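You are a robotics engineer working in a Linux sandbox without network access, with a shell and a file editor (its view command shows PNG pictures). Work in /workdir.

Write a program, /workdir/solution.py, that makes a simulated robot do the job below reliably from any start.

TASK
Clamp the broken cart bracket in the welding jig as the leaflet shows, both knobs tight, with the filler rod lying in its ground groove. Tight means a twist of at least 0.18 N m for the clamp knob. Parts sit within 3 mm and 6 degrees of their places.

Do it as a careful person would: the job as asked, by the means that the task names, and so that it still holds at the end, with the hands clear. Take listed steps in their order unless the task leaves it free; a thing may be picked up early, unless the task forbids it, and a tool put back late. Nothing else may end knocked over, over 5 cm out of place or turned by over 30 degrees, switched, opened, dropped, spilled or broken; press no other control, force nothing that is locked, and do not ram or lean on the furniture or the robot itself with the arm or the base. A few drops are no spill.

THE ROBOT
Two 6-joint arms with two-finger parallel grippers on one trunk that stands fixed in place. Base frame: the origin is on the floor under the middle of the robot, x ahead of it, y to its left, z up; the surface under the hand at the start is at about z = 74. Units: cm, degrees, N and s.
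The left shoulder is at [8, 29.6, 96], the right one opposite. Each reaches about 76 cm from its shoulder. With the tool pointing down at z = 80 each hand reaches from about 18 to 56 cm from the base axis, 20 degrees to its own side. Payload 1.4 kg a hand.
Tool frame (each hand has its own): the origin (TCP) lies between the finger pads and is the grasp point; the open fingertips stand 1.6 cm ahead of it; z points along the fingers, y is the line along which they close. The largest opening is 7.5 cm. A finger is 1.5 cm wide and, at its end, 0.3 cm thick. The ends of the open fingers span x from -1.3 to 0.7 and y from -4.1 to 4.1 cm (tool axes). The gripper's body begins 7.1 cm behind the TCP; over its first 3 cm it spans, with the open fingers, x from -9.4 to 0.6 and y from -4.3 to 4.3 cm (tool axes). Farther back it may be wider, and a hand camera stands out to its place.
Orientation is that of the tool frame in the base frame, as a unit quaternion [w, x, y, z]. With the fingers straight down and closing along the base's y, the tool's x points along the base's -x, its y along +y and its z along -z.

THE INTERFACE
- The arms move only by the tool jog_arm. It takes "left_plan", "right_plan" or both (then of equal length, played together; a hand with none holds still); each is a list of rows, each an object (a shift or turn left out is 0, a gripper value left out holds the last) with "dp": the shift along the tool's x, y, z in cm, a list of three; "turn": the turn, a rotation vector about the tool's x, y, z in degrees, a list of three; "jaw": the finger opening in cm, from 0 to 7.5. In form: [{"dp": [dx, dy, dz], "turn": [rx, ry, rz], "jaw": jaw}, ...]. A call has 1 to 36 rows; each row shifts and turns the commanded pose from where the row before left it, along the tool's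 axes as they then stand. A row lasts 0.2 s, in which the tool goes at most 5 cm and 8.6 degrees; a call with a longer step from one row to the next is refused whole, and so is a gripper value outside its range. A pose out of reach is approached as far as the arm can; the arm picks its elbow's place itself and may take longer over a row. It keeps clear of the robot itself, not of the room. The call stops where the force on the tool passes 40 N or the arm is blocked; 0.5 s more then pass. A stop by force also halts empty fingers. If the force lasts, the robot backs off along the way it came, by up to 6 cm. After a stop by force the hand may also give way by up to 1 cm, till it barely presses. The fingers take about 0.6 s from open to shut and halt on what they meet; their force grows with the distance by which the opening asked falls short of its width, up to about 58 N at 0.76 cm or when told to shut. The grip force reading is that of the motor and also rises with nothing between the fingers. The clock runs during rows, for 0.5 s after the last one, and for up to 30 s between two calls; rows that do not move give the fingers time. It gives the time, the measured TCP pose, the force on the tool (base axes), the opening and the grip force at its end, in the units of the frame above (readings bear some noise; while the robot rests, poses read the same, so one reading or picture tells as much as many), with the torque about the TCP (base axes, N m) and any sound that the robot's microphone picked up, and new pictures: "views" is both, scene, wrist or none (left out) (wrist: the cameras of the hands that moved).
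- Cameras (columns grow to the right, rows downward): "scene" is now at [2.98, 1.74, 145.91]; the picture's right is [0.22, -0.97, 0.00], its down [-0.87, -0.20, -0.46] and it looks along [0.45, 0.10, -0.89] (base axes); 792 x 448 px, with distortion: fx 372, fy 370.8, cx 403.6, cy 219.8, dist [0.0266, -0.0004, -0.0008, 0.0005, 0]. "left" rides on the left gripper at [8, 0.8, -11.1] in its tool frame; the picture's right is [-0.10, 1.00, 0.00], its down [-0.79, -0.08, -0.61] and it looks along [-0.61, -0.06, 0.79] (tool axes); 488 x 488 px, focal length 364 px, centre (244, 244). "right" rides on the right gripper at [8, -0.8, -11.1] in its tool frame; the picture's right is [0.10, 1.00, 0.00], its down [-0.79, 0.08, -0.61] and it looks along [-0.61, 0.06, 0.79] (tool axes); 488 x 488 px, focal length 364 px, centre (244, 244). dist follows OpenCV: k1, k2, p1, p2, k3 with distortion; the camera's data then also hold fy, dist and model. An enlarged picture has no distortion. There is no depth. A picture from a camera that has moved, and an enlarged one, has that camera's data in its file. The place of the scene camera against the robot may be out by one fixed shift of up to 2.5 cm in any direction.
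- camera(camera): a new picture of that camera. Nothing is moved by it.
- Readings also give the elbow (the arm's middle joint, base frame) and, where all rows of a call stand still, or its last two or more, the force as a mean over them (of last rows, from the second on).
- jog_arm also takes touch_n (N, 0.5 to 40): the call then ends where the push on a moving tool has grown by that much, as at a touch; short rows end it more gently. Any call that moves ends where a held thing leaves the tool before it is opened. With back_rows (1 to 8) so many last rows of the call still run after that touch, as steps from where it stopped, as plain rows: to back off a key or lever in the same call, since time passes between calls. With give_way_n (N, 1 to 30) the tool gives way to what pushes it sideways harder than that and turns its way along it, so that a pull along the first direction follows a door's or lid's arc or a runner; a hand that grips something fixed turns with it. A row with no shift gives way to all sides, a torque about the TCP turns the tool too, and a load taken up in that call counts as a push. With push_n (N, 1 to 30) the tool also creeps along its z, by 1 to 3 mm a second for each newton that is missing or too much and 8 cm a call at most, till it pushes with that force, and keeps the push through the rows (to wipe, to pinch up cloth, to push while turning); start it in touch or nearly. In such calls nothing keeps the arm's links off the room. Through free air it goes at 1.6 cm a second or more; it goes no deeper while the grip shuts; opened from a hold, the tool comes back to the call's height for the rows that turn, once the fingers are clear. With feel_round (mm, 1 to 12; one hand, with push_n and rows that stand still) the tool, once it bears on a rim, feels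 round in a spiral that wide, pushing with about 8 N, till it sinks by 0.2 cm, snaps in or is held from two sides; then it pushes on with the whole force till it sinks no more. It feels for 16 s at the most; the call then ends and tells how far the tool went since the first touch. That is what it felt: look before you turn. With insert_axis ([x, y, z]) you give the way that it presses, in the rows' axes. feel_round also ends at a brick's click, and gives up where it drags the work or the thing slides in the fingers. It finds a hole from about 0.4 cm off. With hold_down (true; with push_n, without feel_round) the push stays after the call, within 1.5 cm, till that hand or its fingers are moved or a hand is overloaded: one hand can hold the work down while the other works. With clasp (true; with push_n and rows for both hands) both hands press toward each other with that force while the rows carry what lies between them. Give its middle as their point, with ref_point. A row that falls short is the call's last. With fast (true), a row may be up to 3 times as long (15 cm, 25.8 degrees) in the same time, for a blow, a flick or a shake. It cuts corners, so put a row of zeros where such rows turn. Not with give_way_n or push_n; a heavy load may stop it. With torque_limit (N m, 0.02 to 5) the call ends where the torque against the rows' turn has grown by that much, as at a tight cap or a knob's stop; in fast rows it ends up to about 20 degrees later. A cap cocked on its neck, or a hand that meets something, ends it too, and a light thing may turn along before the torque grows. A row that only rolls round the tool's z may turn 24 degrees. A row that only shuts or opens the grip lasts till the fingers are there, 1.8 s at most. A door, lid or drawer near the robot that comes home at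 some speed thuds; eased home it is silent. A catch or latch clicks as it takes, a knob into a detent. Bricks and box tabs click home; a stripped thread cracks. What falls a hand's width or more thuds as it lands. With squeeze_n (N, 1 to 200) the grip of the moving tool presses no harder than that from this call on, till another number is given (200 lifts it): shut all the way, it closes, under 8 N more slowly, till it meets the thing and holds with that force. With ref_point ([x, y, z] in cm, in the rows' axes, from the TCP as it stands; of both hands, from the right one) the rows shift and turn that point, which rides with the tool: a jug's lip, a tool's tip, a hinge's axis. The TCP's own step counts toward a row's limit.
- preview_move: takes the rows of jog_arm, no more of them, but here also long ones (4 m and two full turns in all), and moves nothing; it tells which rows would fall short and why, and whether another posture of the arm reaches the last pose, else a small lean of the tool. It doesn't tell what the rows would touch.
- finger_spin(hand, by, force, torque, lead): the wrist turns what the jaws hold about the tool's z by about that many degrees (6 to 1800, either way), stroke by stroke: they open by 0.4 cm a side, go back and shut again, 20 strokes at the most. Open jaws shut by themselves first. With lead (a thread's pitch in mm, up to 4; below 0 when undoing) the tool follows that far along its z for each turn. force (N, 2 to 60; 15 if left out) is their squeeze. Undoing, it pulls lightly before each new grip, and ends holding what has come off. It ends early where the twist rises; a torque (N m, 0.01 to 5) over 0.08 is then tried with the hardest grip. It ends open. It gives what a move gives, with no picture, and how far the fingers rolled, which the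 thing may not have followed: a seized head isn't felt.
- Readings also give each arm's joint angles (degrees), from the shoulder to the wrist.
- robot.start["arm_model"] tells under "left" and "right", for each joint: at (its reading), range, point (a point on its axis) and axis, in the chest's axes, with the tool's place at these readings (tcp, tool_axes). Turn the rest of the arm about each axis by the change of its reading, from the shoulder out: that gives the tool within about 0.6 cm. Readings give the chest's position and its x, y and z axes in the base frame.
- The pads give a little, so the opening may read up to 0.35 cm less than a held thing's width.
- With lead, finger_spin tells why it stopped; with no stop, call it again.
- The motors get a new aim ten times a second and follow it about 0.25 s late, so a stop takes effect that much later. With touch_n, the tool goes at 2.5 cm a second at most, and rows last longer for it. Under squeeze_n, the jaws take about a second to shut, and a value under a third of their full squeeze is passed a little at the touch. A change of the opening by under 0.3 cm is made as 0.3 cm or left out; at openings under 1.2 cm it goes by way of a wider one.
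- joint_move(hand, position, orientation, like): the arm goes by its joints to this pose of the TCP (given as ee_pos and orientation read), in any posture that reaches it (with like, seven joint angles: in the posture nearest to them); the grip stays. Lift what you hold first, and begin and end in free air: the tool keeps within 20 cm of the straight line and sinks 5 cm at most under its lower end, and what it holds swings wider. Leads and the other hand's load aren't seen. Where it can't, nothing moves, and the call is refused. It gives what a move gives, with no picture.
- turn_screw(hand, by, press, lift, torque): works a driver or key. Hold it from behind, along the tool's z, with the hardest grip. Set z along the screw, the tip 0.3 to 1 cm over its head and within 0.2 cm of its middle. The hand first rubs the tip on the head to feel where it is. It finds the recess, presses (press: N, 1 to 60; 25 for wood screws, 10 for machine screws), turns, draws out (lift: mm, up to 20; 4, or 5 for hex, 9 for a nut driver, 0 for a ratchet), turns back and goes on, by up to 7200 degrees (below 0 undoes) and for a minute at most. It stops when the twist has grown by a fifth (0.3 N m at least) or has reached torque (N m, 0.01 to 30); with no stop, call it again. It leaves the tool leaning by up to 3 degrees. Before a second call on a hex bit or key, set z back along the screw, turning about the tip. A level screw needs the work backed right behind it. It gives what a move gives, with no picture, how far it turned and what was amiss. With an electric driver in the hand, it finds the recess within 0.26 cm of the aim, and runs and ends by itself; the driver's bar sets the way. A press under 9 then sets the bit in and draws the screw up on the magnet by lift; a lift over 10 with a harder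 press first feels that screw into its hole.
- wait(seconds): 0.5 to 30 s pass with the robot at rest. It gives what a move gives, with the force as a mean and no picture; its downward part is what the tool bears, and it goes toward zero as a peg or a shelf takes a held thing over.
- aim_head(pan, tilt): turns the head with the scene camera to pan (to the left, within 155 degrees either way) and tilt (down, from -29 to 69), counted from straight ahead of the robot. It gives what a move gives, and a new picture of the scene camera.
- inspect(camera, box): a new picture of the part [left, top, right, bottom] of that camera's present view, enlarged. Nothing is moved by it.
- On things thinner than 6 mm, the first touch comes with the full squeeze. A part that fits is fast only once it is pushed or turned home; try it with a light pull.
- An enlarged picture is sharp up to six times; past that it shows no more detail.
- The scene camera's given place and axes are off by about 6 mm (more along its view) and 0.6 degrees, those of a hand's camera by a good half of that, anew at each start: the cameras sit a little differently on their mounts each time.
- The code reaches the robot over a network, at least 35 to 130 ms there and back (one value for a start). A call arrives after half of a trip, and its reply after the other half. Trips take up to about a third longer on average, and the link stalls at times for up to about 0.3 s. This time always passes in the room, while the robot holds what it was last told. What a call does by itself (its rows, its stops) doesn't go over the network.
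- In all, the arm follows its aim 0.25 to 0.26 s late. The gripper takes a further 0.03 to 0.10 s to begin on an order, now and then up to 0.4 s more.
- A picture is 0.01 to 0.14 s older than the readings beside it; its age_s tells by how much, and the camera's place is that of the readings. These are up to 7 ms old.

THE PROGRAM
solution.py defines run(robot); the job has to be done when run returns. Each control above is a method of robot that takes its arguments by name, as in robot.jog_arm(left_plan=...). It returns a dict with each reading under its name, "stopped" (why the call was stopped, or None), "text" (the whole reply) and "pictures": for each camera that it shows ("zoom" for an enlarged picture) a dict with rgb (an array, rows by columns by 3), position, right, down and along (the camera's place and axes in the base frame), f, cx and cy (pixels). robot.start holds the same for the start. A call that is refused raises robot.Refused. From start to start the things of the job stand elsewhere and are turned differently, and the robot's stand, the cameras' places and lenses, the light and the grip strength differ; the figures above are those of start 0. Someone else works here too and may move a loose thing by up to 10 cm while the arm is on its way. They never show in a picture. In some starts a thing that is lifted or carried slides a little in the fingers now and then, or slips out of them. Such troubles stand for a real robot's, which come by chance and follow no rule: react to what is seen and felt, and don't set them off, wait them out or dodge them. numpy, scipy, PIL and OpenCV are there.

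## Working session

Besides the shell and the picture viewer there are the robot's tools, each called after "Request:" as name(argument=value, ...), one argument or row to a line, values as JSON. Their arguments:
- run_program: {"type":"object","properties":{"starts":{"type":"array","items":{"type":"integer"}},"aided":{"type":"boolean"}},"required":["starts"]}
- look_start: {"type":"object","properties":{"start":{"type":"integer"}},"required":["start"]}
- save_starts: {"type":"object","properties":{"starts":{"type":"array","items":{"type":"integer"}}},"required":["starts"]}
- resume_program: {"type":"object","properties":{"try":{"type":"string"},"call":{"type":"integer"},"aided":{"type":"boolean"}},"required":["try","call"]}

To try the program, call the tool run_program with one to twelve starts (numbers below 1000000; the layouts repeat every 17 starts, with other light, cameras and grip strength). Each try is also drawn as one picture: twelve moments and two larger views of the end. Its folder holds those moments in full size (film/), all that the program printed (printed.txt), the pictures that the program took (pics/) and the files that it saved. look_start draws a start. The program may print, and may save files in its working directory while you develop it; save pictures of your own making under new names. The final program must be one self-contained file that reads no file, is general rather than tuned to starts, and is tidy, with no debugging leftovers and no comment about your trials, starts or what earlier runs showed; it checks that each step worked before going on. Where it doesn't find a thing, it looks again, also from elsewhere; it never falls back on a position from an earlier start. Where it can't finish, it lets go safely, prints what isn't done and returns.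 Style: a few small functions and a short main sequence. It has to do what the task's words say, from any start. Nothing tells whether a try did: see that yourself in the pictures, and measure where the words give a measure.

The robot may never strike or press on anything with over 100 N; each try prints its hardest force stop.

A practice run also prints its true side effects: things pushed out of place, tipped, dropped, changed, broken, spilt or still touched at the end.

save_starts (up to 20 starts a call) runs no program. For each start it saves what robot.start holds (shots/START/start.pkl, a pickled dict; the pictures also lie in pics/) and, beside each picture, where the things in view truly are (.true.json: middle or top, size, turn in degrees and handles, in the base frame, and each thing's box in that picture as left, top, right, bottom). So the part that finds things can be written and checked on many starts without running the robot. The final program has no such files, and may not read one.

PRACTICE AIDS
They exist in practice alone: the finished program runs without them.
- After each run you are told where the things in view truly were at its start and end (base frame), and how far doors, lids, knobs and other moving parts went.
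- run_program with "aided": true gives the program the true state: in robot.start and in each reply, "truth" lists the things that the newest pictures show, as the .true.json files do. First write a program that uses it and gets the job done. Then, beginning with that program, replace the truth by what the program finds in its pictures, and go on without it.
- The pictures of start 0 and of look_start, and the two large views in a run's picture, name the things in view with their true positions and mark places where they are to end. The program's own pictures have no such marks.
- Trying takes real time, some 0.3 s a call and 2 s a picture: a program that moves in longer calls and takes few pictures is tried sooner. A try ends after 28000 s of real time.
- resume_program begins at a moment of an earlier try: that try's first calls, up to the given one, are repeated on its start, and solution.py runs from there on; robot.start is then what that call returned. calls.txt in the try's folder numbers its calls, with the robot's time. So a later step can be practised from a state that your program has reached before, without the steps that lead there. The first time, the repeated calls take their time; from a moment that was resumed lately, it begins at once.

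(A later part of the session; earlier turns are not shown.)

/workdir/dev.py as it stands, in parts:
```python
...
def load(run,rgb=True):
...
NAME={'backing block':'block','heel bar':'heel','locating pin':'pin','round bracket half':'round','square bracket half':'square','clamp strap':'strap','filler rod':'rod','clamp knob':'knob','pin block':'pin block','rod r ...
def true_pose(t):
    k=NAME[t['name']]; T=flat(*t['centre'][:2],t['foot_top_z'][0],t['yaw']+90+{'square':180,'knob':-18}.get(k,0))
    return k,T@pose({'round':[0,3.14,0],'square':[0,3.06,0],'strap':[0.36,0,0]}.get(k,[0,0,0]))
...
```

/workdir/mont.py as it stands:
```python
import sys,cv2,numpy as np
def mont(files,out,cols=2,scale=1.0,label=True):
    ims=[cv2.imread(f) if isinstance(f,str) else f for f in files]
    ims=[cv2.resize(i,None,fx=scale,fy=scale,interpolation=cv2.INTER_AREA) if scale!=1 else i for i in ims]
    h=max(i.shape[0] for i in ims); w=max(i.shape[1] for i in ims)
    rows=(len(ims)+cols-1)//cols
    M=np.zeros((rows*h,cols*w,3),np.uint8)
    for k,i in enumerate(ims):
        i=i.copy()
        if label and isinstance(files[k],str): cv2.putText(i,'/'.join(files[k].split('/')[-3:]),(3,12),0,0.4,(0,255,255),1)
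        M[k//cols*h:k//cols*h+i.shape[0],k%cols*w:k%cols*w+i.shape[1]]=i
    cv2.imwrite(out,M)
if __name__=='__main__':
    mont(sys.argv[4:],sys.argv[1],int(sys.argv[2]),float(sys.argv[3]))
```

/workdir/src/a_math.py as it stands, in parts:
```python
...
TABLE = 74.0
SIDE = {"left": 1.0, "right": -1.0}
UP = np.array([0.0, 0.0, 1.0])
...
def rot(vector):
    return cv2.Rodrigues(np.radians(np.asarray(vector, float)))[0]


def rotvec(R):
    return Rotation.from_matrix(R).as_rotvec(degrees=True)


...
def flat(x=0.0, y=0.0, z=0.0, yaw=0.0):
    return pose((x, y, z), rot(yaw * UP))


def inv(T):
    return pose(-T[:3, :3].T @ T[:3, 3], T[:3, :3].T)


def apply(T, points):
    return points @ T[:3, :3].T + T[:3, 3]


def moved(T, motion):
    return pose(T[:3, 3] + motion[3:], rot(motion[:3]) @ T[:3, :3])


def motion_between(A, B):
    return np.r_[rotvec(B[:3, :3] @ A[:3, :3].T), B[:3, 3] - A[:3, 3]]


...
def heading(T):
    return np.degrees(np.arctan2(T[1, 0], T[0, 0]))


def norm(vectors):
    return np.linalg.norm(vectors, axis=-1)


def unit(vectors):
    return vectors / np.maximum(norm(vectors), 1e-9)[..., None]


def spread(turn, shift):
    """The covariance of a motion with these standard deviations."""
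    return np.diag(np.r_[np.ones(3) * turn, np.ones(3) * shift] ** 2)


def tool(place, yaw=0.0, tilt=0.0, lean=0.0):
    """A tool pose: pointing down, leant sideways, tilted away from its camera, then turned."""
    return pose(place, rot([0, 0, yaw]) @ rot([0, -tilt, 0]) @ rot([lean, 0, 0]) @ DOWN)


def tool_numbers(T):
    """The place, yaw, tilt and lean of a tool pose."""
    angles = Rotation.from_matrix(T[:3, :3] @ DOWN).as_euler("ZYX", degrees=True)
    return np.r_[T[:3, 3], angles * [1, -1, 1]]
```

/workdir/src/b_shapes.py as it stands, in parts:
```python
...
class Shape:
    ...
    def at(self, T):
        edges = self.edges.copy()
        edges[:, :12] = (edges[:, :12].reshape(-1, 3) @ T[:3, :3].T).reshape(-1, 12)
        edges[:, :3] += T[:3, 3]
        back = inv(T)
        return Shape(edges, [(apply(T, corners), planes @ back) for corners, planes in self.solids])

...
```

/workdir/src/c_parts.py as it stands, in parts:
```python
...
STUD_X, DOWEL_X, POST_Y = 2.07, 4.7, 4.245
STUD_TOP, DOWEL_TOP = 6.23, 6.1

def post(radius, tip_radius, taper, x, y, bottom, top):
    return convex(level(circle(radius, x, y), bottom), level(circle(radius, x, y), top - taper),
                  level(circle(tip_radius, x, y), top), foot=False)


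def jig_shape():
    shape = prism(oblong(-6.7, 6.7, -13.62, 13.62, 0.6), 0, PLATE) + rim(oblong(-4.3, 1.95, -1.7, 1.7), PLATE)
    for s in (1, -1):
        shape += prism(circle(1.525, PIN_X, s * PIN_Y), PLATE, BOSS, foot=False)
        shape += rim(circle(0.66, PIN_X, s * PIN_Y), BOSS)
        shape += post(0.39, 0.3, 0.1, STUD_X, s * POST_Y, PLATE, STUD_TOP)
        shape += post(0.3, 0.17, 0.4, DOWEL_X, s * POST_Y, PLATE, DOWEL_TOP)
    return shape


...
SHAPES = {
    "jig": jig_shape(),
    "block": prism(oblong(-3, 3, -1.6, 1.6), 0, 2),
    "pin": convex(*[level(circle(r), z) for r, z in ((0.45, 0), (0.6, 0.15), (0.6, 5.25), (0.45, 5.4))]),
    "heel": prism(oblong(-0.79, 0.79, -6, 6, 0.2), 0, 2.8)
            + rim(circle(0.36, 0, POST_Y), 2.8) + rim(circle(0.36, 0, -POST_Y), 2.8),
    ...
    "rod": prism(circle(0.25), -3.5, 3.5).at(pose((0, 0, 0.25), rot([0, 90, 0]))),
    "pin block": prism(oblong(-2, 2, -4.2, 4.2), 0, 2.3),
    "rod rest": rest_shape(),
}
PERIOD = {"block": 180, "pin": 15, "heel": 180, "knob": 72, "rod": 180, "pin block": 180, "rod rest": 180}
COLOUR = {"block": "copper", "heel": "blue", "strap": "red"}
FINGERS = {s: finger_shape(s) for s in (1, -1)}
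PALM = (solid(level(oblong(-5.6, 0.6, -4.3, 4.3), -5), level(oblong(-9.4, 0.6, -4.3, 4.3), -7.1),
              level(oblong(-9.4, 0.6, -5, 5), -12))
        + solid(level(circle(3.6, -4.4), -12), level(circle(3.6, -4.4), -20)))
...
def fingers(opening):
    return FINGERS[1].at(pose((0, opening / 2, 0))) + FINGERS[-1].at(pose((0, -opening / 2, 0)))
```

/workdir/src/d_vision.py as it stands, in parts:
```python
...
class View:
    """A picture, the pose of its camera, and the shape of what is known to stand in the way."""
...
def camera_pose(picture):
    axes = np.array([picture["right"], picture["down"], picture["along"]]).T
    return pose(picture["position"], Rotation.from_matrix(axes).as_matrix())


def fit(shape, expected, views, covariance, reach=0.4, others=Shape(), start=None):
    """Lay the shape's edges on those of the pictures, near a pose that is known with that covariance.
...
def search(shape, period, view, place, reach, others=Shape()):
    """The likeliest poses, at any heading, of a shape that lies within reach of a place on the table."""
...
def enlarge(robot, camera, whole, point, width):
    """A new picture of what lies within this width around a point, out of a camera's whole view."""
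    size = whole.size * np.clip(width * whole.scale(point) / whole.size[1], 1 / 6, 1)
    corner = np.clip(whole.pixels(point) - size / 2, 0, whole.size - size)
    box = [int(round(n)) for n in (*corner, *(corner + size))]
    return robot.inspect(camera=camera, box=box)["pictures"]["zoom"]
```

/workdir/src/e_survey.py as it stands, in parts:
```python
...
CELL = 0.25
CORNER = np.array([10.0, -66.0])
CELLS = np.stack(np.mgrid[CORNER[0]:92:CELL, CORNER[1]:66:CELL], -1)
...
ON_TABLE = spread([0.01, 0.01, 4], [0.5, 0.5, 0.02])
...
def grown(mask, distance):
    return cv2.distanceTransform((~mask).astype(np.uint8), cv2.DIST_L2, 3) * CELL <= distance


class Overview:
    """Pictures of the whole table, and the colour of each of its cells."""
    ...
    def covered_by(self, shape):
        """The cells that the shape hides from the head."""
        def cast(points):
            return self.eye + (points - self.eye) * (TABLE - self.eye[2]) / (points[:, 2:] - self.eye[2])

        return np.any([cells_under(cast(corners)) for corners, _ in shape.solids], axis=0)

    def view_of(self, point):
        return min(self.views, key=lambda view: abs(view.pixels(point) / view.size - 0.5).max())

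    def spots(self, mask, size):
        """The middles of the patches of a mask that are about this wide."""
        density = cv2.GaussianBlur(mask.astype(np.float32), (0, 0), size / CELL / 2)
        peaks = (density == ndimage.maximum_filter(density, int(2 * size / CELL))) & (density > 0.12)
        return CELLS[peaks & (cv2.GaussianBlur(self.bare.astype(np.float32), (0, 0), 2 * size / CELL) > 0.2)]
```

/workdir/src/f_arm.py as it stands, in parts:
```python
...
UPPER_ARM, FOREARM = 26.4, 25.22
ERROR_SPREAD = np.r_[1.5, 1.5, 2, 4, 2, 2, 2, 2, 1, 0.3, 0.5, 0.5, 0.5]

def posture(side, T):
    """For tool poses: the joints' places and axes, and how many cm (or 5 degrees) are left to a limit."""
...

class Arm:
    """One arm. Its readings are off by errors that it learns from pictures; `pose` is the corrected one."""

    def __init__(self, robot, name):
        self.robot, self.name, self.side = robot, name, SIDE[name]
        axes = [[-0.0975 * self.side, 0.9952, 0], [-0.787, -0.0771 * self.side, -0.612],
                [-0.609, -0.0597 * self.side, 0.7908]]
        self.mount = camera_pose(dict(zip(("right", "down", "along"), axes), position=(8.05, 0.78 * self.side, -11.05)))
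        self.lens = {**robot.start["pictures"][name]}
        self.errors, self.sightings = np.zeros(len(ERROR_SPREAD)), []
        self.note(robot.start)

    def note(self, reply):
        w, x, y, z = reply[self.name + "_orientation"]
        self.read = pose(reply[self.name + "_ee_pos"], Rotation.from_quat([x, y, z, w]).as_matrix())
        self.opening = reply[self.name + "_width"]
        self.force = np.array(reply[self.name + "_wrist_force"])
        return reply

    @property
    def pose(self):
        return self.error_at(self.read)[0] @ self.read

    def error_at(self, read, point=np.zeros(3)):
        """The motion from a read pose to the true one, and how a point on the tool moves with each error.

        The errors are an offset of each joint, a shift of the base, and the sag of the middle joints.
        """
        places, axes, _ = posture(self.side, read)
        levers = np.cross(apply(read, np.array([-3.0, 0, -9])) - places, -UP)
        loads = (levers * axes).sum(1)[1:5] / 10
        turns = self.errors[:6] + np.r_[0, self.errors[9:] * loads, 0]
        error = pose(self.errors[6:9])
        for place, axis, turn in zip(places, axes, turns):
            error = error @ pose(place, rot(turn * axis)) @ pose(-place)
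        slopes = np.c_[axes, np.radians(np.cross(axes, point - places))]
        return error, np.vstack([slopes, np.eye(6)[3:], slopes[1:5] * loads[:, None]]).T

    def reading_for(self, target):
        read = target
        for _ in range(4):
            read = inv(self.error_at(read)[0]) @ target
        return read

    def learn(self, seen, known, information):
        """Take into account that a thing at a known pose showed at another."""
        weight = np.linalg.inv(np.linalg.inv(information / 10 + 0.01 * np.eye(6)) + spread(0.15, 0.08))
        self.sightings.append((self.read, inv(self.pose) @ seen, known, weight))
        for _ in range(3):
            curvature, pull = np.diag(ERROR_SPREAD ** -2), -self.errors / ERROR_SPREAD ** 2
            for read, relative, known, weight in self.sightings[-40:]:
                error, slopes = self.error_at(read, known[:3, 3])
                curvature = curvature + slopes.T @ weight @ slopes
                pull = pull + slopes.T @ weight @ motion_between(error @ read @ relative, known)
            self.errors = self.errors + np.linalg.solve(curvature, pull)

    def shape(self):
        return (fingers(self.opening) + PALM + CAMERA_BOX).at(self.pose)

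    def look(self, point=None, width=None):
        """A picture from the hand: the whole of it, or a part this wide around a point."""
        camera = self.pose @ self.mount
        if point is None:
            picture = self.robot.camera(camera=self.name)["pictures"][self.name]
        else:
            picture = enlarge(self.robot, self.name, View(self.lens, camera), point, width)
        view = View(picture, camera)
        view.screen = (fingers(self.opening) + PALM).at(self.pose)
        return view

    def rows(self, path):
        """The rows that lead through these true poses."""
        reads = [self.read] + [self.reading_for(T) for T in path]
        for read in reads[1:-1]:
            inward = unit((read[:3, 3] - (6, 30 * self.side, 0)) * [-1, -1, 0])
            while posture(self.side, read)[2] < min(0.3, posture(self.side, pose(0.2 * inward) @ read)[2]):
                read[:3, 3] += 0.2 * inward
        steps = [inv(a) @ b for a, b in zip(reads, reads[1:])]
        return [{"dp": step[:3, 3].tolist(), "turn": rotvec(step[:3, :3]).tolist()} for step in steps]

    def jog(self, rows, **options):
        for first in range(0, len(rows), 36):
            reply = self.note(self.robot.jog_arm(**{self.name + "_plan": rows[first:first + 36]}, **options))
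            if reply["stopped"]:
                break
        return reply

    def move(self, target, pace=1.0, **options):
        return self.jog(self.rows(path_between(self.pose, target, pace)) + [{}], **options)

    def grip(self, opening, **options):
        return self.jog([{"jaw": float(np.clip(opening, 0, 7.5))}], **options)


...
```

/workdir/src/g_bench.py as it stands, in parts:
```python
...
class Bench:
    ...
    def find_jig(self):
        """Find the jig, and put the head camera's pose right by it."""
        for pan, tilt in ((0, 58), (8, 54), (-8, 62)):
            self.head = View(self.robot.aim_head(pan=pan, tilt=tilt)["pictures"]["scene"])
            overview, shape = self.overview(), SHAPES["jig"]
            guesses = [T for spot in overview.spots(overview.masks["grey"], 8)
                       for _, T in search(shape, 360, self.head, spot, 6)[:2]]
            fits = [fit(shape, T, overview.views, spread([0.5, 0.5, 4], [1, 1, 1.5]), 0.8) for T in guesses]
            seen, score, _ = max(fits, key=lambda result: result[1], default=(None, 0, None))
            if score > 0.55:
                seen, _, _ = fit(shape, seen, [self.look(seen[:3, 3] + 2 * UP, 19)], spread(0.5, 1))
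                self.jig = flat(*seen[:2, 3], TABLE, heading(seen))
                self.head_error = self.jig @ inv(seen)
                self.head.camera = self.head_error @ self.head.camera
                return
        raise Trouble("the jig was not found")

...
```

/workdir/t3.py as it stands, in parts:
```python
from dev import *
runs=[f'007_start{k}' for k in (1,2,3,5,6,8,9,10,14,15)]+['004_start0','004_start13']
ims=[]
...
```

```bash
cd /workdir
python3 - <<'E'
s=open('src/f_arm.py').read()
a=s.index('class Arm:')
s=s[:a].replace("ERROR_SPREAD = np.r_[1.5, 1.5, 2, 4, 2, 2, 2, 2, 1, 0.3, 0.5, 0.5, 0.5]",
"ERROR_SPREAD = np.r_[1.5, 1.2, 1.2, 4, 1.5, 1.5, 0.15, 0.25, 0.3, 0.3, 0.5, 0.5, 0.1, 2, 2, 1, 0.1, 0.1, 0.1]\nSTILL = [{}]")+'''class Arm:
    """One arm. Its readings are off by errors that it learns from pictures; `pose` is the corrected one."""

    def __init__(self, robot, name):
        self.robot, self.name, self.side = robot, name, SIDE[name]
        self.mount = camera_pose({"position": [8.05, 0.78 * self.side, -11.05],
                                  "right": [-0.0975 * self.side, 0.9952, 0],
                                  "down": [-0.787, -0.0771 * self.side, -0.612],
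                                  "along": [-0.609, -0.0597 * self.side, 0.7908]})
        self.lens = robot.start["pictures"].get(name) or robot.camera(camera=name)["pictures"][name]
        self.errors, self.sightings = np.zeros(len(ERROR_SPREAD)), []
        self.note(robot.start)
        self.aim = self.read

    def note(self, reply):
        w, x, y, z = reply[self.name + "_orientation"]
        self.read = pose(reply[self.name + "_ee_pos"], Rotation.from_quat([x, y, z, w]).as_matrix())
        self.opening = reply[self.name + "_width"]
        self.force = np.array(reply[self.name + "_wrist_force"])
        self.moment = np.array(reply[self.name + "_moment"])
        return reply

    @property
    def pose(self):
        return self.truly(self.read)[0]

    def truly(self, read, point=np.zeros(3)):
        """The true pose for a read one, and how a point that rides with the tool moves with each error.

        The errors are an offset of each joint, the sag of the middle joints, a motion of the base
        and a shift of the tool.
        """
        offsets, sag, base, shift = np.split(self.errors, [6, 10, 16])
        places, axes, _ = posture(self.side, read)
        loads = (np.cross(apply(read, np.array([-3.0, 0, -9])) - places, -UP) * axes).sum(1)[1:5] / 10
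        error = pose(places[0] + base[3:], rot(base[:3])) @ pose(-places[0])
        for place, axis, turn in zip(places, axes, offsets + np.r_[0, sag * loads, 0]):
            error = error @ pose(place, rot(turn * axis)) @ pose(-place)
        places, axes = np.vstack([places, places[[0, 0, 0]]]), np.vstack([axes, np.eye(3)])
        turns = np.c_[axes, np.radians(np.cross(axes, point - places))]
        shifts = np.c_[np.zeros((6, 3)), np.vstack([np.eye(3), read[:3, :3].T])]
        return error @ read @ pose(shift), np.vstack([turns[:6], turns[1:5] * loads[:, None], turns[6:], shifts]).T

    def reading_for(self, target):
        read = target
        for _ in range(3):
            read = read @ inv(self.truly(read)[0]) @ target
        return read

    def spare(self, targets):
        """About how much reach is left at each of these true poses."""
        reads = np.array(targets)
        for _ in range(2):
            places, axes, _ = posture(self.side, reads)
            reads = pose(-self.errors[13:16]) @ np.array(targets)
            for k in range(6):
                R = Rotation.from_rotvec(-self.errors[k] * axes[:, k], degrees=True).as_matrix()
                reads[:, :3, 3] -= places[:, k]
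                reads[:, :3] = R @ reads[:, :3]
                reads[:, :3, 3] += places[:, k]
        return posture(self.side, reads)[2]

    def learn(self, seen, known, information):
        """Take into account that a thing at a known pose showed at another."""
        weight = np.linalg.inv(np.linalg.inv(information / 10 + 0.01 * np.eye(6)) + spread(0.15, 0.08))
        self.sightings.append((self.read, inv(self.pose) @ seen, known, weight))
        for _ in range(3 if len(self.sightings) < 6 else 1):
            curvature, pull = np.diag(ERROR_SPREAD ** -2), -self.errors / ERROR_SPREAD ** 2
            for read, relative, known, weight in self.sightings:
                true, slopes = self.truly(read, known[:3, 3])
                curvature = curvature + slopes.T @ weight @ slopes
                pull = pull + slopes.T @ weight @ motion_between(true @ relative, known)
            self.errors = self.errors + np.linalg.solve(curvature, pull)

    def look(self, point=None, width=None):
        """A picture from the hand: the whole of it, or a part this wide around a point."""
        camera = self.pose @ self.mount
        if point is None:
            picture = self.robot.camera(camera=self.name)["pictures"][self.name]
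        else:
            picture = enlarge(self.robot, self.name, View(self.lens, camera), point, width)
        view = View(picture, camera)
        view.screen = (fingers(self.opening) + PALM).at(self.pose)
        return view

    def follow(self, aims, rest=1, jaw=None, **options):
        """Lead the arm's aim through these read poses, a row each, and let it rest for some rows."""
        aims = [self.aim, *aims] + [(aims or [self.aim])[-1]] * rest
        steps = [inv(a) @ b for a, b in zip(aims, aims[1:])]
        rows = [{"dp": step[:3, 3].tolist(), "turn": rotvec(step[:3, :3]).tolist()} for step in steps]
        if jaw is not None:
            rows[0]["jaw"] = float(np.clip(jaw, 0, 7.5))
        for first in range(0, len(rows), 36):
            reply = self.note(self.robot.jog_arm(**{self.name + "_plan": rows[first:first + 36]}, **options))
            if reply["stopped"] or "out of reach" in reply["text"]:
                DBG('   short', [l for l in reply["text"].split(chr(10)) if 'row' in l], motion_between(self.read, aims[-1]))
                self.aim = self.read
                return False
        self.aim = aims[-1]
        return True

    def move(self, *targets, pace=1.0, rest=1, **options):
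        """Go through these true poses; where the way is out of reach, it bends toward the shoulder."""
        ends = [self.aim] + [self.reading_for(T) for T in targets]
        aims = [aim for A, B in zip(ends, ends[1:]) for aim in path_between(A, B, pace)]
        for aim in aims[:-1]:
            inward = 0.2 * unit(((6, 30 * self.side, 0) - aim[:3, 3]) * [1, 1, 0])
            while posture(self.side, aim)[2] < min(0.6, posture(self.side, pose(inward) @ aim)[2]):
                aim[:3, 3] += inward
        return self.follow(aims, rest, **options)

    def nudge(self, target, origin=None, pace=0.3, **options):
        """Move the aim by as much as lies between two true poses; the first is the hand's if left out."""
        start = self.read if origin is None else self.reading_for(origin)
        end = moved(self.aim, motion_between(start, self.reading_for(target)))
        return self.follow(path_between(self.aim, end, pace), **options)

    def reach(self, target, tolerance=0.05, tries=3):
        """Nudge the hand until it reads as at this pose: its joints stop short of their aim."""
        for _ in range(tries):
            miss = motion_between(self.pose, target)
            DBG('      reach', miss)
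            if norm(miss[3:]) < tolerance and norm(miss[:3]) < 8 * tolerance:
                break
            self.nudge(target)

    def grip(self, opening, **options):
        self.follow([], jaw=opening, **options)


def path_between(A, B, pace=1.0):
    """Tool poses from A to B that keep a held thing level, a row apart."""
    a, b = tool_numbers(A), tool_numbers(B)
    count = int(max(norm((b - a)[:3]) / 3.2, norm((b - a)[3:]) / 5.5) / pace) + 1
    shares = np.linspace(0, 1, count + 1)[1:]
    shares -= np.sin(2 * np.pi * shares) / 20
    return [tool(n[:3], *n[3:]) for n in a + shares[:, None] * (b - a)]
'''
s=s.replace("\nSTILL = [{}]","")
open('src/f_arm.py','w').write(s)
s=open('src/e_survey.py').read()
s=s.replace("CORNER = np.array([10.0, -66.0])","CORNER = np.array([0.0, -66.0])")
s+='''
    def find(self, kind, taken):
        """The pose of a thing of this kind that lies on the table outside the taken cells, or None."""
        shape, colour = SHAPES[kind], self.masks[COLOUR.get(kind, "grey")]
        best = (0.55, None)
        for spot in self.spots(colour & ~grown(taken, 0.4), 2):
            view = self.view_of(np.r_[spot, TABLE])
            for _, T in search(shape, PERIOD.get(kind, 360), view, spot, 4 if kind in HOLDERS else 3)[:2]:
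                T, score, _ = fit(shape, T, self.views, ON_TABLE)
                cells = self.covered_by(shape.at(T))
                if score > best[0] and taken[cells].mean() < 0.3 and (kind in HOLDERS or colour[cells].mean() > 0.4):
                    best = (score, T)
        DBG('   found', kind, best[0], None if best[1] is None else (best[1][:2, 3], round(heading(best[1]))))
        return best[1]

    def clutter(self, known):
        """A safe height for every cell, for what stands there besides the known things."""
        unknown = ~self.bare & ~grown(known, 1.3)
        unknown = grown(~grown(~unknown, 0.6), 0.8)
        wide = grown(~grown(~unknown, 7), 10) & unknown
        heights = TABLE + np.where(wide, 40.0, np.where(unknown, 6.0, 0.0))
        front = (self.bare[:, abs(CELLS[0, :, 1]) < 30].mean(1) > 0.3).argmax() + int(1.5 / CELL)
        heights[:front] = TABLE + 40 * wide[front + int(4 / CELL)] * (abs(CELLS[0, :, 1]) > 40)
        for side in (1, -1):
            heights[norm(CELLS - (6, 30 * side)) < 7] = TABLE + 22
        return heights
'''
open('src/e_survey.py','w').write(s)
s=open('src/c_parts.py').read()
s=s.replace('''FINGERS = {''','''HOLDERS = {"pin block": [flat(0, 2.2, 0.5), flat(0, -2.2, 0.5)], "rod rest": [flat(z=1.4)]}
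FINGERS = {''')
s=s.replace("STUD_TOP, DOWEL_TOP = 6.23, 6.1","STUD_TOP, DOWEL_TOP = 6.23, 5.95").replace("post(0.3, 0.17, 0.4, DOWEL_X","post(0.3, 0.15, 0.25, DOWEL_X")
open('src/c_parts.py','w').write(s)
E
cat > t2.py <<'E'
from dev import *
import sys
def DBG(*a,**k): pass
runs=[f'007_start{k}' for k in (1,2,3,5,6,8,9,10,14,15)]+['004_start0','004_start13']
ims=[]
for run in runs:
    L=load(run); i=[i for i,e in enumerate(L) if e[0]=='aim_head'][0]; truth=L[i][2]['truth']
    t0=time.time()
    O=Overview([View(e[2]['pictures']['zoom']) for e in L[i+1:i+5]])
    v=View(L[i][2]['pictures']['scene'])
    res=[fit(SHAPES['jig'],T,O.views,spread([.5,.5,4],[1,1,1.5]),0.8) for p in O.spots(O.masks['grey'],8) for s,T in search(SHAPES['jig'],360,v,p,6)[:2]]
    T=max(res,key=lambda r:r[1])[0]; J=flat(*T[:2,3],TABLE,heading(T)); C=J@inv(T)
    for w in O.views: w.camera=C@w.camera
    O=Overview(O.views); taken=O.covered_by(SHAPES['jig'].at(J)); out=[]; sc=[]; D=[]; found=[]
    def DBG(*a,**k): sc.append(a[2])
    for kind in ['block','heel','strap','strap','round','square','knob','knob','pin block','rod rest']:
        T=O.find(kind,taken)
        if T is None: out.append(kind+' LOST'); continue
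        S=SHAPES[kind].at(T); c={'pin block':'pin','rod rest':'rod'}.get(kind); extra=''
        for slot in HOLDERS.get(kind,[]):
            P,s,_=fit(SHAPES[c],T@slot,O.views,spread(1,.1),0.3,S); extra+=f'/{s:.2f}'; S+=SHAPES[c].at(P); found.append((c,P))
        taken|=O.covered_by(S); out.append(f'{sc[-1]:.2f}'+extra); found.append((kind,T))
        tp=[true_pose(t)[1] for t in truth if NAME.get(t['name'])==kind]
        if tp:
            q=min(tp,key=lambda q:norm(T[:2,3]-q[:2,3])); per=PERIOD.get(kind,360); D.append(np.r_[T[:2,3]-q[:2,3],(heading(T)-heading(q)+per/2)%per-per/2])
    D=np.array(D); m=np.median(D,0); print(run,J[:2,3]-m[:2],' '.join(out),'off',m,'maxdev',abs(D-m).max(0),round(time.time()-t0))
    H=O.clutter(taken); pickle.dump((J,found,H,O.bare,m),open(f'v/{run}.pkl','wb'))
    im=np.zeros((*O.bare.shape,3),np.uint8); im[O.bare]=(60,120,160); im[taken]=255; im[H>79]=(0,200,0); im[H>90]=(0,0,200)
    ims.append(im[::-1,::-1].copy())
mont(ims,'v/a.png',3,0.8)
E
python3 t2.py
```

```text
Traceback (most recent call last):
  File "/workdir/t2.py", line 17, in <module>
    T=O.find(kind,taken)
  File "/workdir/src/e_survey.py", line 71, in find
    DBG('   found', kind, best[0], None if best[1] is None else (best[1][:2, 3], round(heading(best[1]))))
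    ^^^
NameError: name 'DBG' is not defined
```

View /workdir/v/a.png

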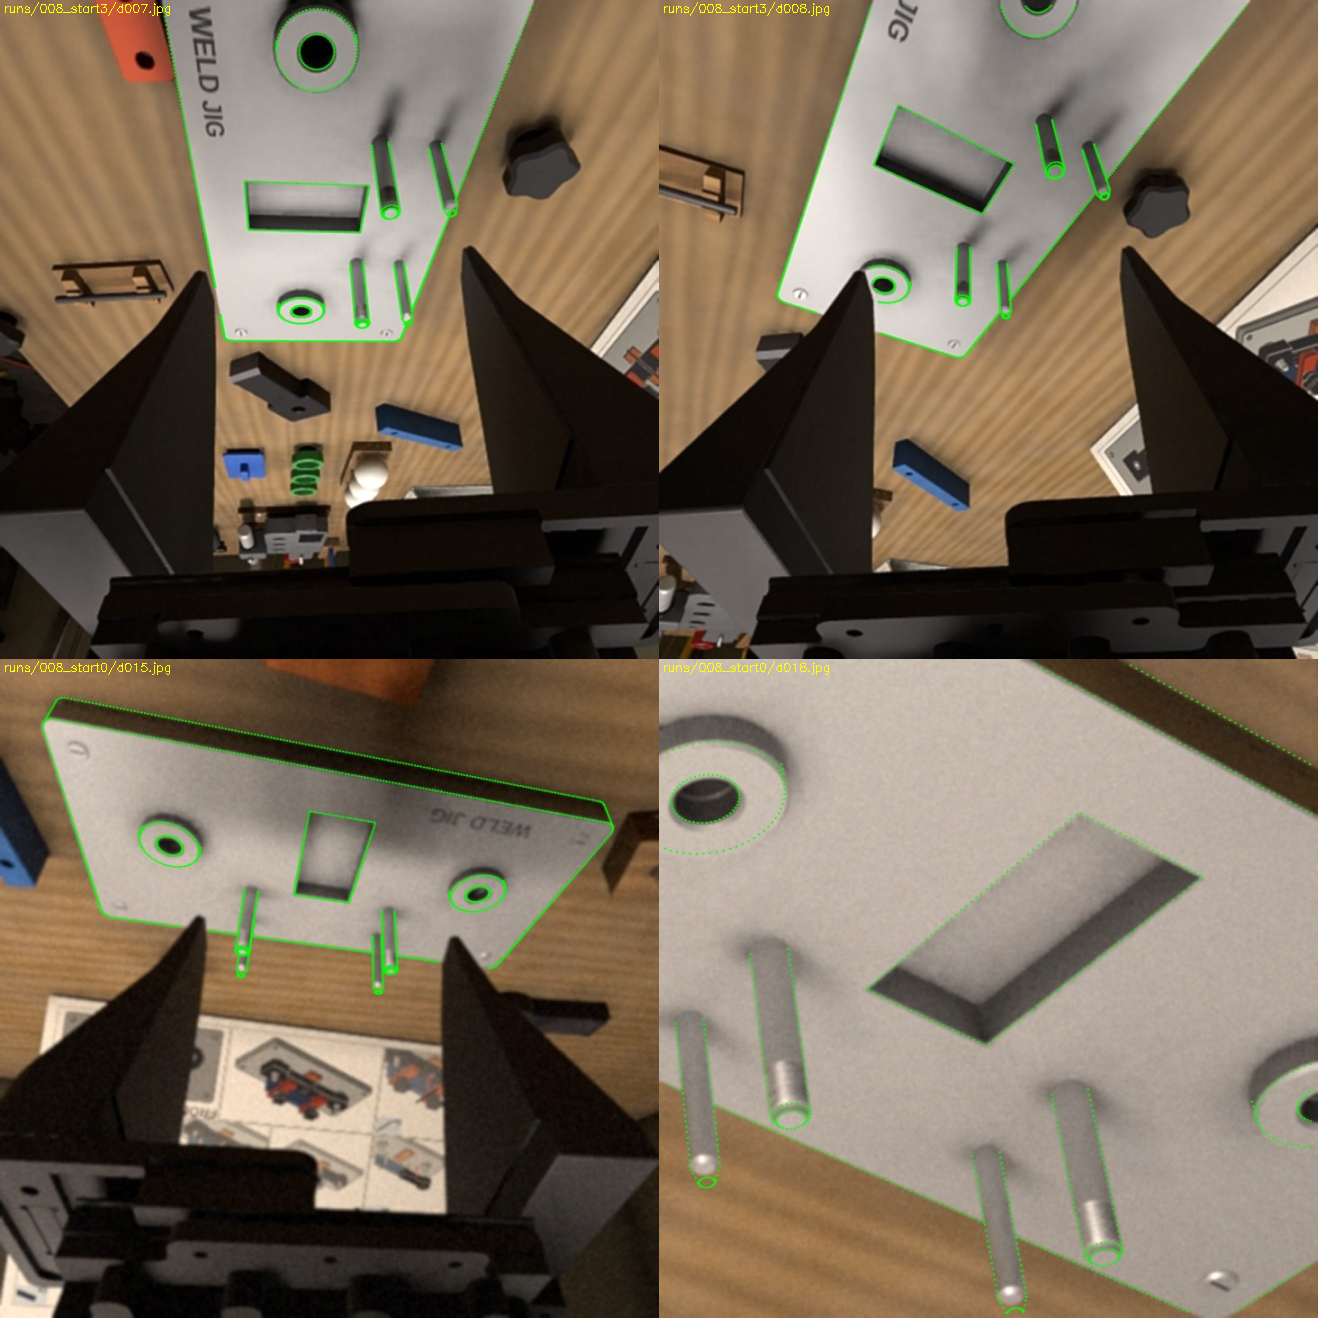

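```bash
cd /workdir && ls && cat build.py dev.py dbg.py && cat src/a_math.py src/b_shapes.py
```

```text
build.py
dbg.py
dev.py
mont.py
old
pics
runs
shots
solution.py
src
start0
t1.py
t2.py
t3.py
t4.py
t5.py
t6.py
v
x1.py
import glob,sys
parts=[open(f).read().strip('\n') for f in sorted(glob.glob('src/[a-y]_*.py'))]
extra=[open(f).read() for f in sys.argv[1:]]
open('solution.py','w').write('\n\n\n'.join(parts+extra).rstrip('\n')+'\n')
import pickle,glob,cv2,os,json,time,numpy as np
from mont import mont
np.set_printoptions(precision=2,suppress=True,linewidth=170)
for _f in sorted(glob.glob('/workdir/src/[a-y]_*.py')): exec(compile(open(_f).read(),_f,'exec'))
def load(run,rgb=True):
    L=pickle.load(open(f'runs/{run}/log.pkl','rb'))
    files={}
    for f in sorted(glob.glob(f'runs/{run}/pics/*.png'),key=lambda f:int(os.path.basename(f).split('_')[0])):
        files.setdefault(f.split('_')[-1][:-4],[]).append(f)
    for e in L:
        if not isinstance(e[2],dict): continue
        for c,p in e[2].get('pictures',{}).items():
            p['file']=files[c].pop(0)
            if rgb: p['rgb']=cv2.imread(p['file'])[:,:,::-1].copy()
    return L
def picfile(f): return {**json.load(open(f+'.json')),'rgb':cv2.imread(f+'.png')[:,:,::-1]}
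NAME={'backing block':'block','heel bar':'heel','locating pin':'pin','round bracket half':'round','square bracket half':'square','clamp strap':'strap','filler rod':'rod','clamp knob':'knob','pin block':'pin block','rod rest':'rod rest'}
def true_pose(t):
    k=NAME[t['name']]; T=flat(*t['centre'][:2],t['foot_top_z'][0],t['yaw']+90+{'square':180,'knob':-18}.get(k,0))
    return k,T@pose({'round':[0,3.14,0],'square':[0,3.06,0],'strap':[0.36,0,0]}.get(k,[0,0,0]))
def draw(view,shapes,scale=2,others=None,crop=None):
    im=cv2.resize(np.clip(view.image[:,:,::-1]*1.3,0,255).astype(np.uint8),None,fx=scale,fy=scale,interpolation=cv2.INTER_CUBIC)
    for i,s in enumerate(shapes):
        o=sum([x for x in shapes if x is not s],others or Shape())
        uv=view.pixels(view.visible(s,o)[:,:3])
        for p in (uv+0.5)*scale-0.5: cv2.circle(im,tuple((p*16).round().astype(int).tolist()),8,[(0,255,0),(0,255,255),(255,0,255),(255,255,0)][i%4],-1,cv2.LINE_AA,4)
    if crop is not None:
        c=(view.pixels(np.array(crop[0]))*scale).astype(int); r=int(crop[1]*view.scale(crop[0])*scale)
        im=cv2.getRectSubPix(im,(2*r,2*r),tuple(map(float,c)))
    return im
import pickle, time, os, traceback
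np.set_printoptions(precision=2, suppress=True, linewidth=200)
_N = [0]; _OUT = []; _ROBOT = [None]; _T0 = time.time()
def _draw(view, shapes, scale=1.5):
    im=cv2.resize(np.clip(view.image[:,:,::-1]*1.3,0,255).astype(np.uint8),None,fx=scale,fy=scale,interpolation=cv2.INTER_CUBIC)
    for i,s in enumerate(shapes):
        uv=view.pixels(view.visible(s,sum([x for x in shapes if x is not s],Shape()))[:,:3])
        for p in (uv+0.5)*scale-0.5: cv2.circle(im,tuple((p*16).round().astype(int).tolist()),8,[(0,255,0),(0,255,255),(255,0,255),(255,255,0)][i%4],-1,cv2.LINE_AA,4)
    return im
def DBG(*a, view=None, views=(), shapes=()):
    r=_ROBOT[0]
    line=f'[{len(r.log)-1} {time.time()-_T0:.0f}s] '+' '.join(f'{x:.2f}' if isinstance(x,(float,np.floating)) else str(x) for x in a)
    for v in ([view] if view is not None else views):
        _N[0]+=1; cv2.imwrite(f'd{_N[0]:03d}.jpg',_draw(v,shapes),[1,88]); line+=f' d{_N[0]:03d}'
    _OUT.append(line)
class Log:
    def __init__(s,robot):
        s.r=robot; s.Refused=robot.Refused; s.start=robot.start; s.log=[('start',{},s.strip(robot.start))]; s.spent={}; s.truth={}
    def strip(s,r):
        return {k:({c:{a:b for a,b in p.items() if a!='rgb'} for c,p in v.items()} if k=='pictures' else v) for k,v in r.items()}
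    def __getattr__(s,n):
        f=getattr(s.r,n)
        def g(**k):
            t=time.time(); r=f(**k); s.log.append((n,k,s.strip(r))); e=s.spent.setdefault(n,[0,0]); e[0]+=1; e[1]+=time.time()-t
            if r.get('stopped'): DBG('   stop',n,r['stopped'])
            return r
        return g
def logged(f):
    def run(robot):
        robot=_ROBOT[0]=Log(robot)
        try: f(robot)
        except Exception: DBG(traceback.format_exc()); print(traceback.format_exc()[-600:])
        finally:
            DBG('spent',{k:(v[0],round(v[1])) for k,v in robot.spent.items()})
            pickle.dump(robot.log,open('log.pkl','wb')); open('dbg.txt','w').write('\n'.join(_OUT)+'\n')
    return run
"""Sets up the broken cart bracket in the welding jig, in the order that the leaflet shows.

Lengths are in cm and angles in degrees. A pose is a 4 x 4 matrix; a motion is six numbers, a
rotation vector and a shift. Everything is measured by fitting edge models of the parts to pictures.
"""
import itertools

import cv2
import numpy as np
from scipy import ndimage
from scipy.spatial import ConvexHull
from scipy.spatial.transform import Rotation

TABLE = 74.0
SIDE = {"left": 1.0, "right": -1.0}
UP = np.array([0.0, 0.0, 1.0])
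DOWN = np.diag([-1.0, 1.0, -1.0])


class Trouble(Exception):
    """A step that did not work."""


# ---------------------------------------------------------------- poses

def rot(vector):
    return cv2.Rodrigues(np.radians(np.asarray(vector, float)))[0]


def rotvec(R):
    return Rotation.from_matrix(R).as_rotvec(degrees=True)


def pose(place=(0, 0, 0), R=None):
    T = np.eye(4)
    T[:3, 3] = place
    if R is not None:
        T[:3, :3] = R
    return T


def flat(x=0.0, y=0.0, z=0.0, yaw=0.0):
    return pose((x, y, z), rot(yaw * UP))


def inv(T):
    return pose(-T[:3, :3].T @ T[:3, 3], T[:3, :3].T)


def apply(T, points):
    return points @ T[:3, :3].T + T[:3, 3]


def moved(T, motion):
    return pose(T[:3, 3] + motion[3:], rot(motion[:3]) @ T[:3, :3])


def motion_between(A, B):
    return np.r_[rotvec(B[:3, :3] @ A[:3, :3].T), B[:3, 3] - A[:3, 3]]


def raised(T, height):
    return pose(height * UP) @ T


def heading(T):
    return np.degrees(np.arctan2(T[1, 0], T[0, 0]))


def norm(vectors):
    return np.linalg.norm(vectors, axis=-1)


def unit(vectors):
    return vectors / np.maximum(norm(vectors), 1e-9)[..., None]


def spread(turn, shift):
    """The covariance of a motion with these standard deviations."""
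    return np.diag(np.r_[np.ones(3) * turn, np.ones(3) * shift] ** 2)


def tool(place, yaw=0.0, tilt=0.0, lean=0.0):
    """A tool pose: pointing down, leant sideways, tilted away from its camera, then turned."""
    return pose(place, rot([0, 0, yaw]) @ rot([0, -tilt, 0]) @ rot([lean, 0, 0]) @ DOWN)


def tool_numbers(T):
    """The place, yaw, tilt and lean of a tool pose."""
    angles = Rotation.from_matrix(T[:3, :3] @ DOWN).as_euler("ZYX", degrees=True)
    return np.r_[T[:3, 3], angles * [1, -1, 1]]
# ---------------------------------------------------------------- shapes

def circle(radius, x=0.0, y=0.0, angles=np.arange(0, 360, 15.0)):
    return np.c_[x + radius * np.cos(np.radians(angles)), y + radius * np.sin(np.radians(angles))]


def oblong(x0, x1, y0, y1, corner=0.0):
    middles = [(x1 - corner, y1 - corner), (x0 + corner, y1 - corner),
               (x0 + corner, y0 + corner), (x1 - corner, y0 + corner)]
    arc = np.linspace(0, 90, 5 if corner else 1)
    return np.vstack([circle(corner, x, y, arc + 90 * i) for i, (x, y) in enumerate(middles)])


def level(outline, z):
    return np.c_[outline, np.full(len(outline), z)]


class Shape:
    """Points along the edges of a thing, and the convex solids that it is made of.

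    A row of `edges` holds a place, the edge's direction, the normals of its two faces, whether it
    is a sharp crease, and the length that it stands for. A solid is its corners and its planes.
    """

    def __init__(self, edges=np.zeros((0, 14)), solids=()):
        self.edges, self.solids = edges, list(solids)

    def __add__(self, other):
        return Shape(np.vstack([self.edges, other.edges]), self.solids + other.solids)

    def at(self, T):
        edges = self.edges.copy()
        edges[:, :12] = (edges[:, :12].reshape(-1, 3) @ T[:3, :3].T).reshape(-1, 12)
        edges[:, :3] += T[:3, 3]
        back = inv(T)
        return Shape(edges, [(apply(T, corners), planes @ back) for corners, planes in self.solids])

    def corners(self):
        return np.vstack([corners for corners, _ in self.solids])

    def middle(self):
        return (self.corners().min(0) + self.corners().max(0)) / 2

    def hides(self, points, eye, margin):
        """Which points lie behind the shape, grown by the margin, as seen from the eye."""
        hidden = np.zeros(len(points), bool)
        sight = unit(points - eye)
        for corners, planes in self.solids:
            middle = corners.mean(0)
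            miss = (middle - eye) @ (middle - eye) - (sight @ (middle - eye)) ** 2
            near = np.flatnonzero(~hidden & (miss < (norm(corners - middle).max() + 0.3) ** 2))
            outside = points[near] @ planes[:, :3].T + planes[:, 3] - margin
            rate = (eye - points[near]) @ planes[:, :3].T + 1e-9
            crossing = -outside / rate
            hidden[near] = np.where(rate < 0, crossing, 0).max(1) < np.where(rate > 0, crossing, 1).min(1)
        return hidden


def edge(a, b, face, other_face, crease=True, spacing=0.15):
    length = norm(b - a)
    count = int(length / spacing) + 1
    places = a + np.outer((np.arange(count) + 0.5) / count, b - a)
    return np.c_[places, np.tile(np.r_[unit(b - a), face, other_face, crease, length / count], (count, 1))]


def skin(*rings, foot=True):
    """The edges of a surface through closed rings, from the lowest to the highest."""
    bands = [unit(np.cross(np.roll(a, -1, 0) - a, b - a)) for a, b in zip(rings, rings[1:])]
    count = len(rings[0])
    faces = [np.tile(-UP, (count, 1)), *bands, np.tile(UP, (count, 1))]
    rows = []
    for (k, ring), i in itertools.product(enumerate(rings), range(count)):
        face, above, beside = faces[k][i], faces[k + 1][i], faces[k][i - 1]
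        if k or foot:
            rows.append(edge(ring[i], ring[(i + 1) % count], face, above, face @ above < 0.8))
        if k:
            rows.append(edge(rings[k - 1][i], ring[i], face, beside, face @ beside < 0.7))
    return Shape(np.vstack(rows))


def solid(*rings):
    corners = np.vstack(rings)
    return Shape(solids=[(corners, np.unique(ConvexHull(corners).equations.round(4), axis=0))])


def convex(*rings, foot=True):
    return skin(*rings, foot=foot) + solid(*rings)


def prism(outline, bottom, top, foot=True):
    return convex(level(outline, bottom), level(outline, top), foot=foot)


def rim(outline, z):
    """The edge of a hole in a level face."""
    ring = level(outline, z)
    return Shape(np.vstack([edge(a, b, UP, UP) for a, b in zip(ring, np.roll(ring, -1, 0))]))
```

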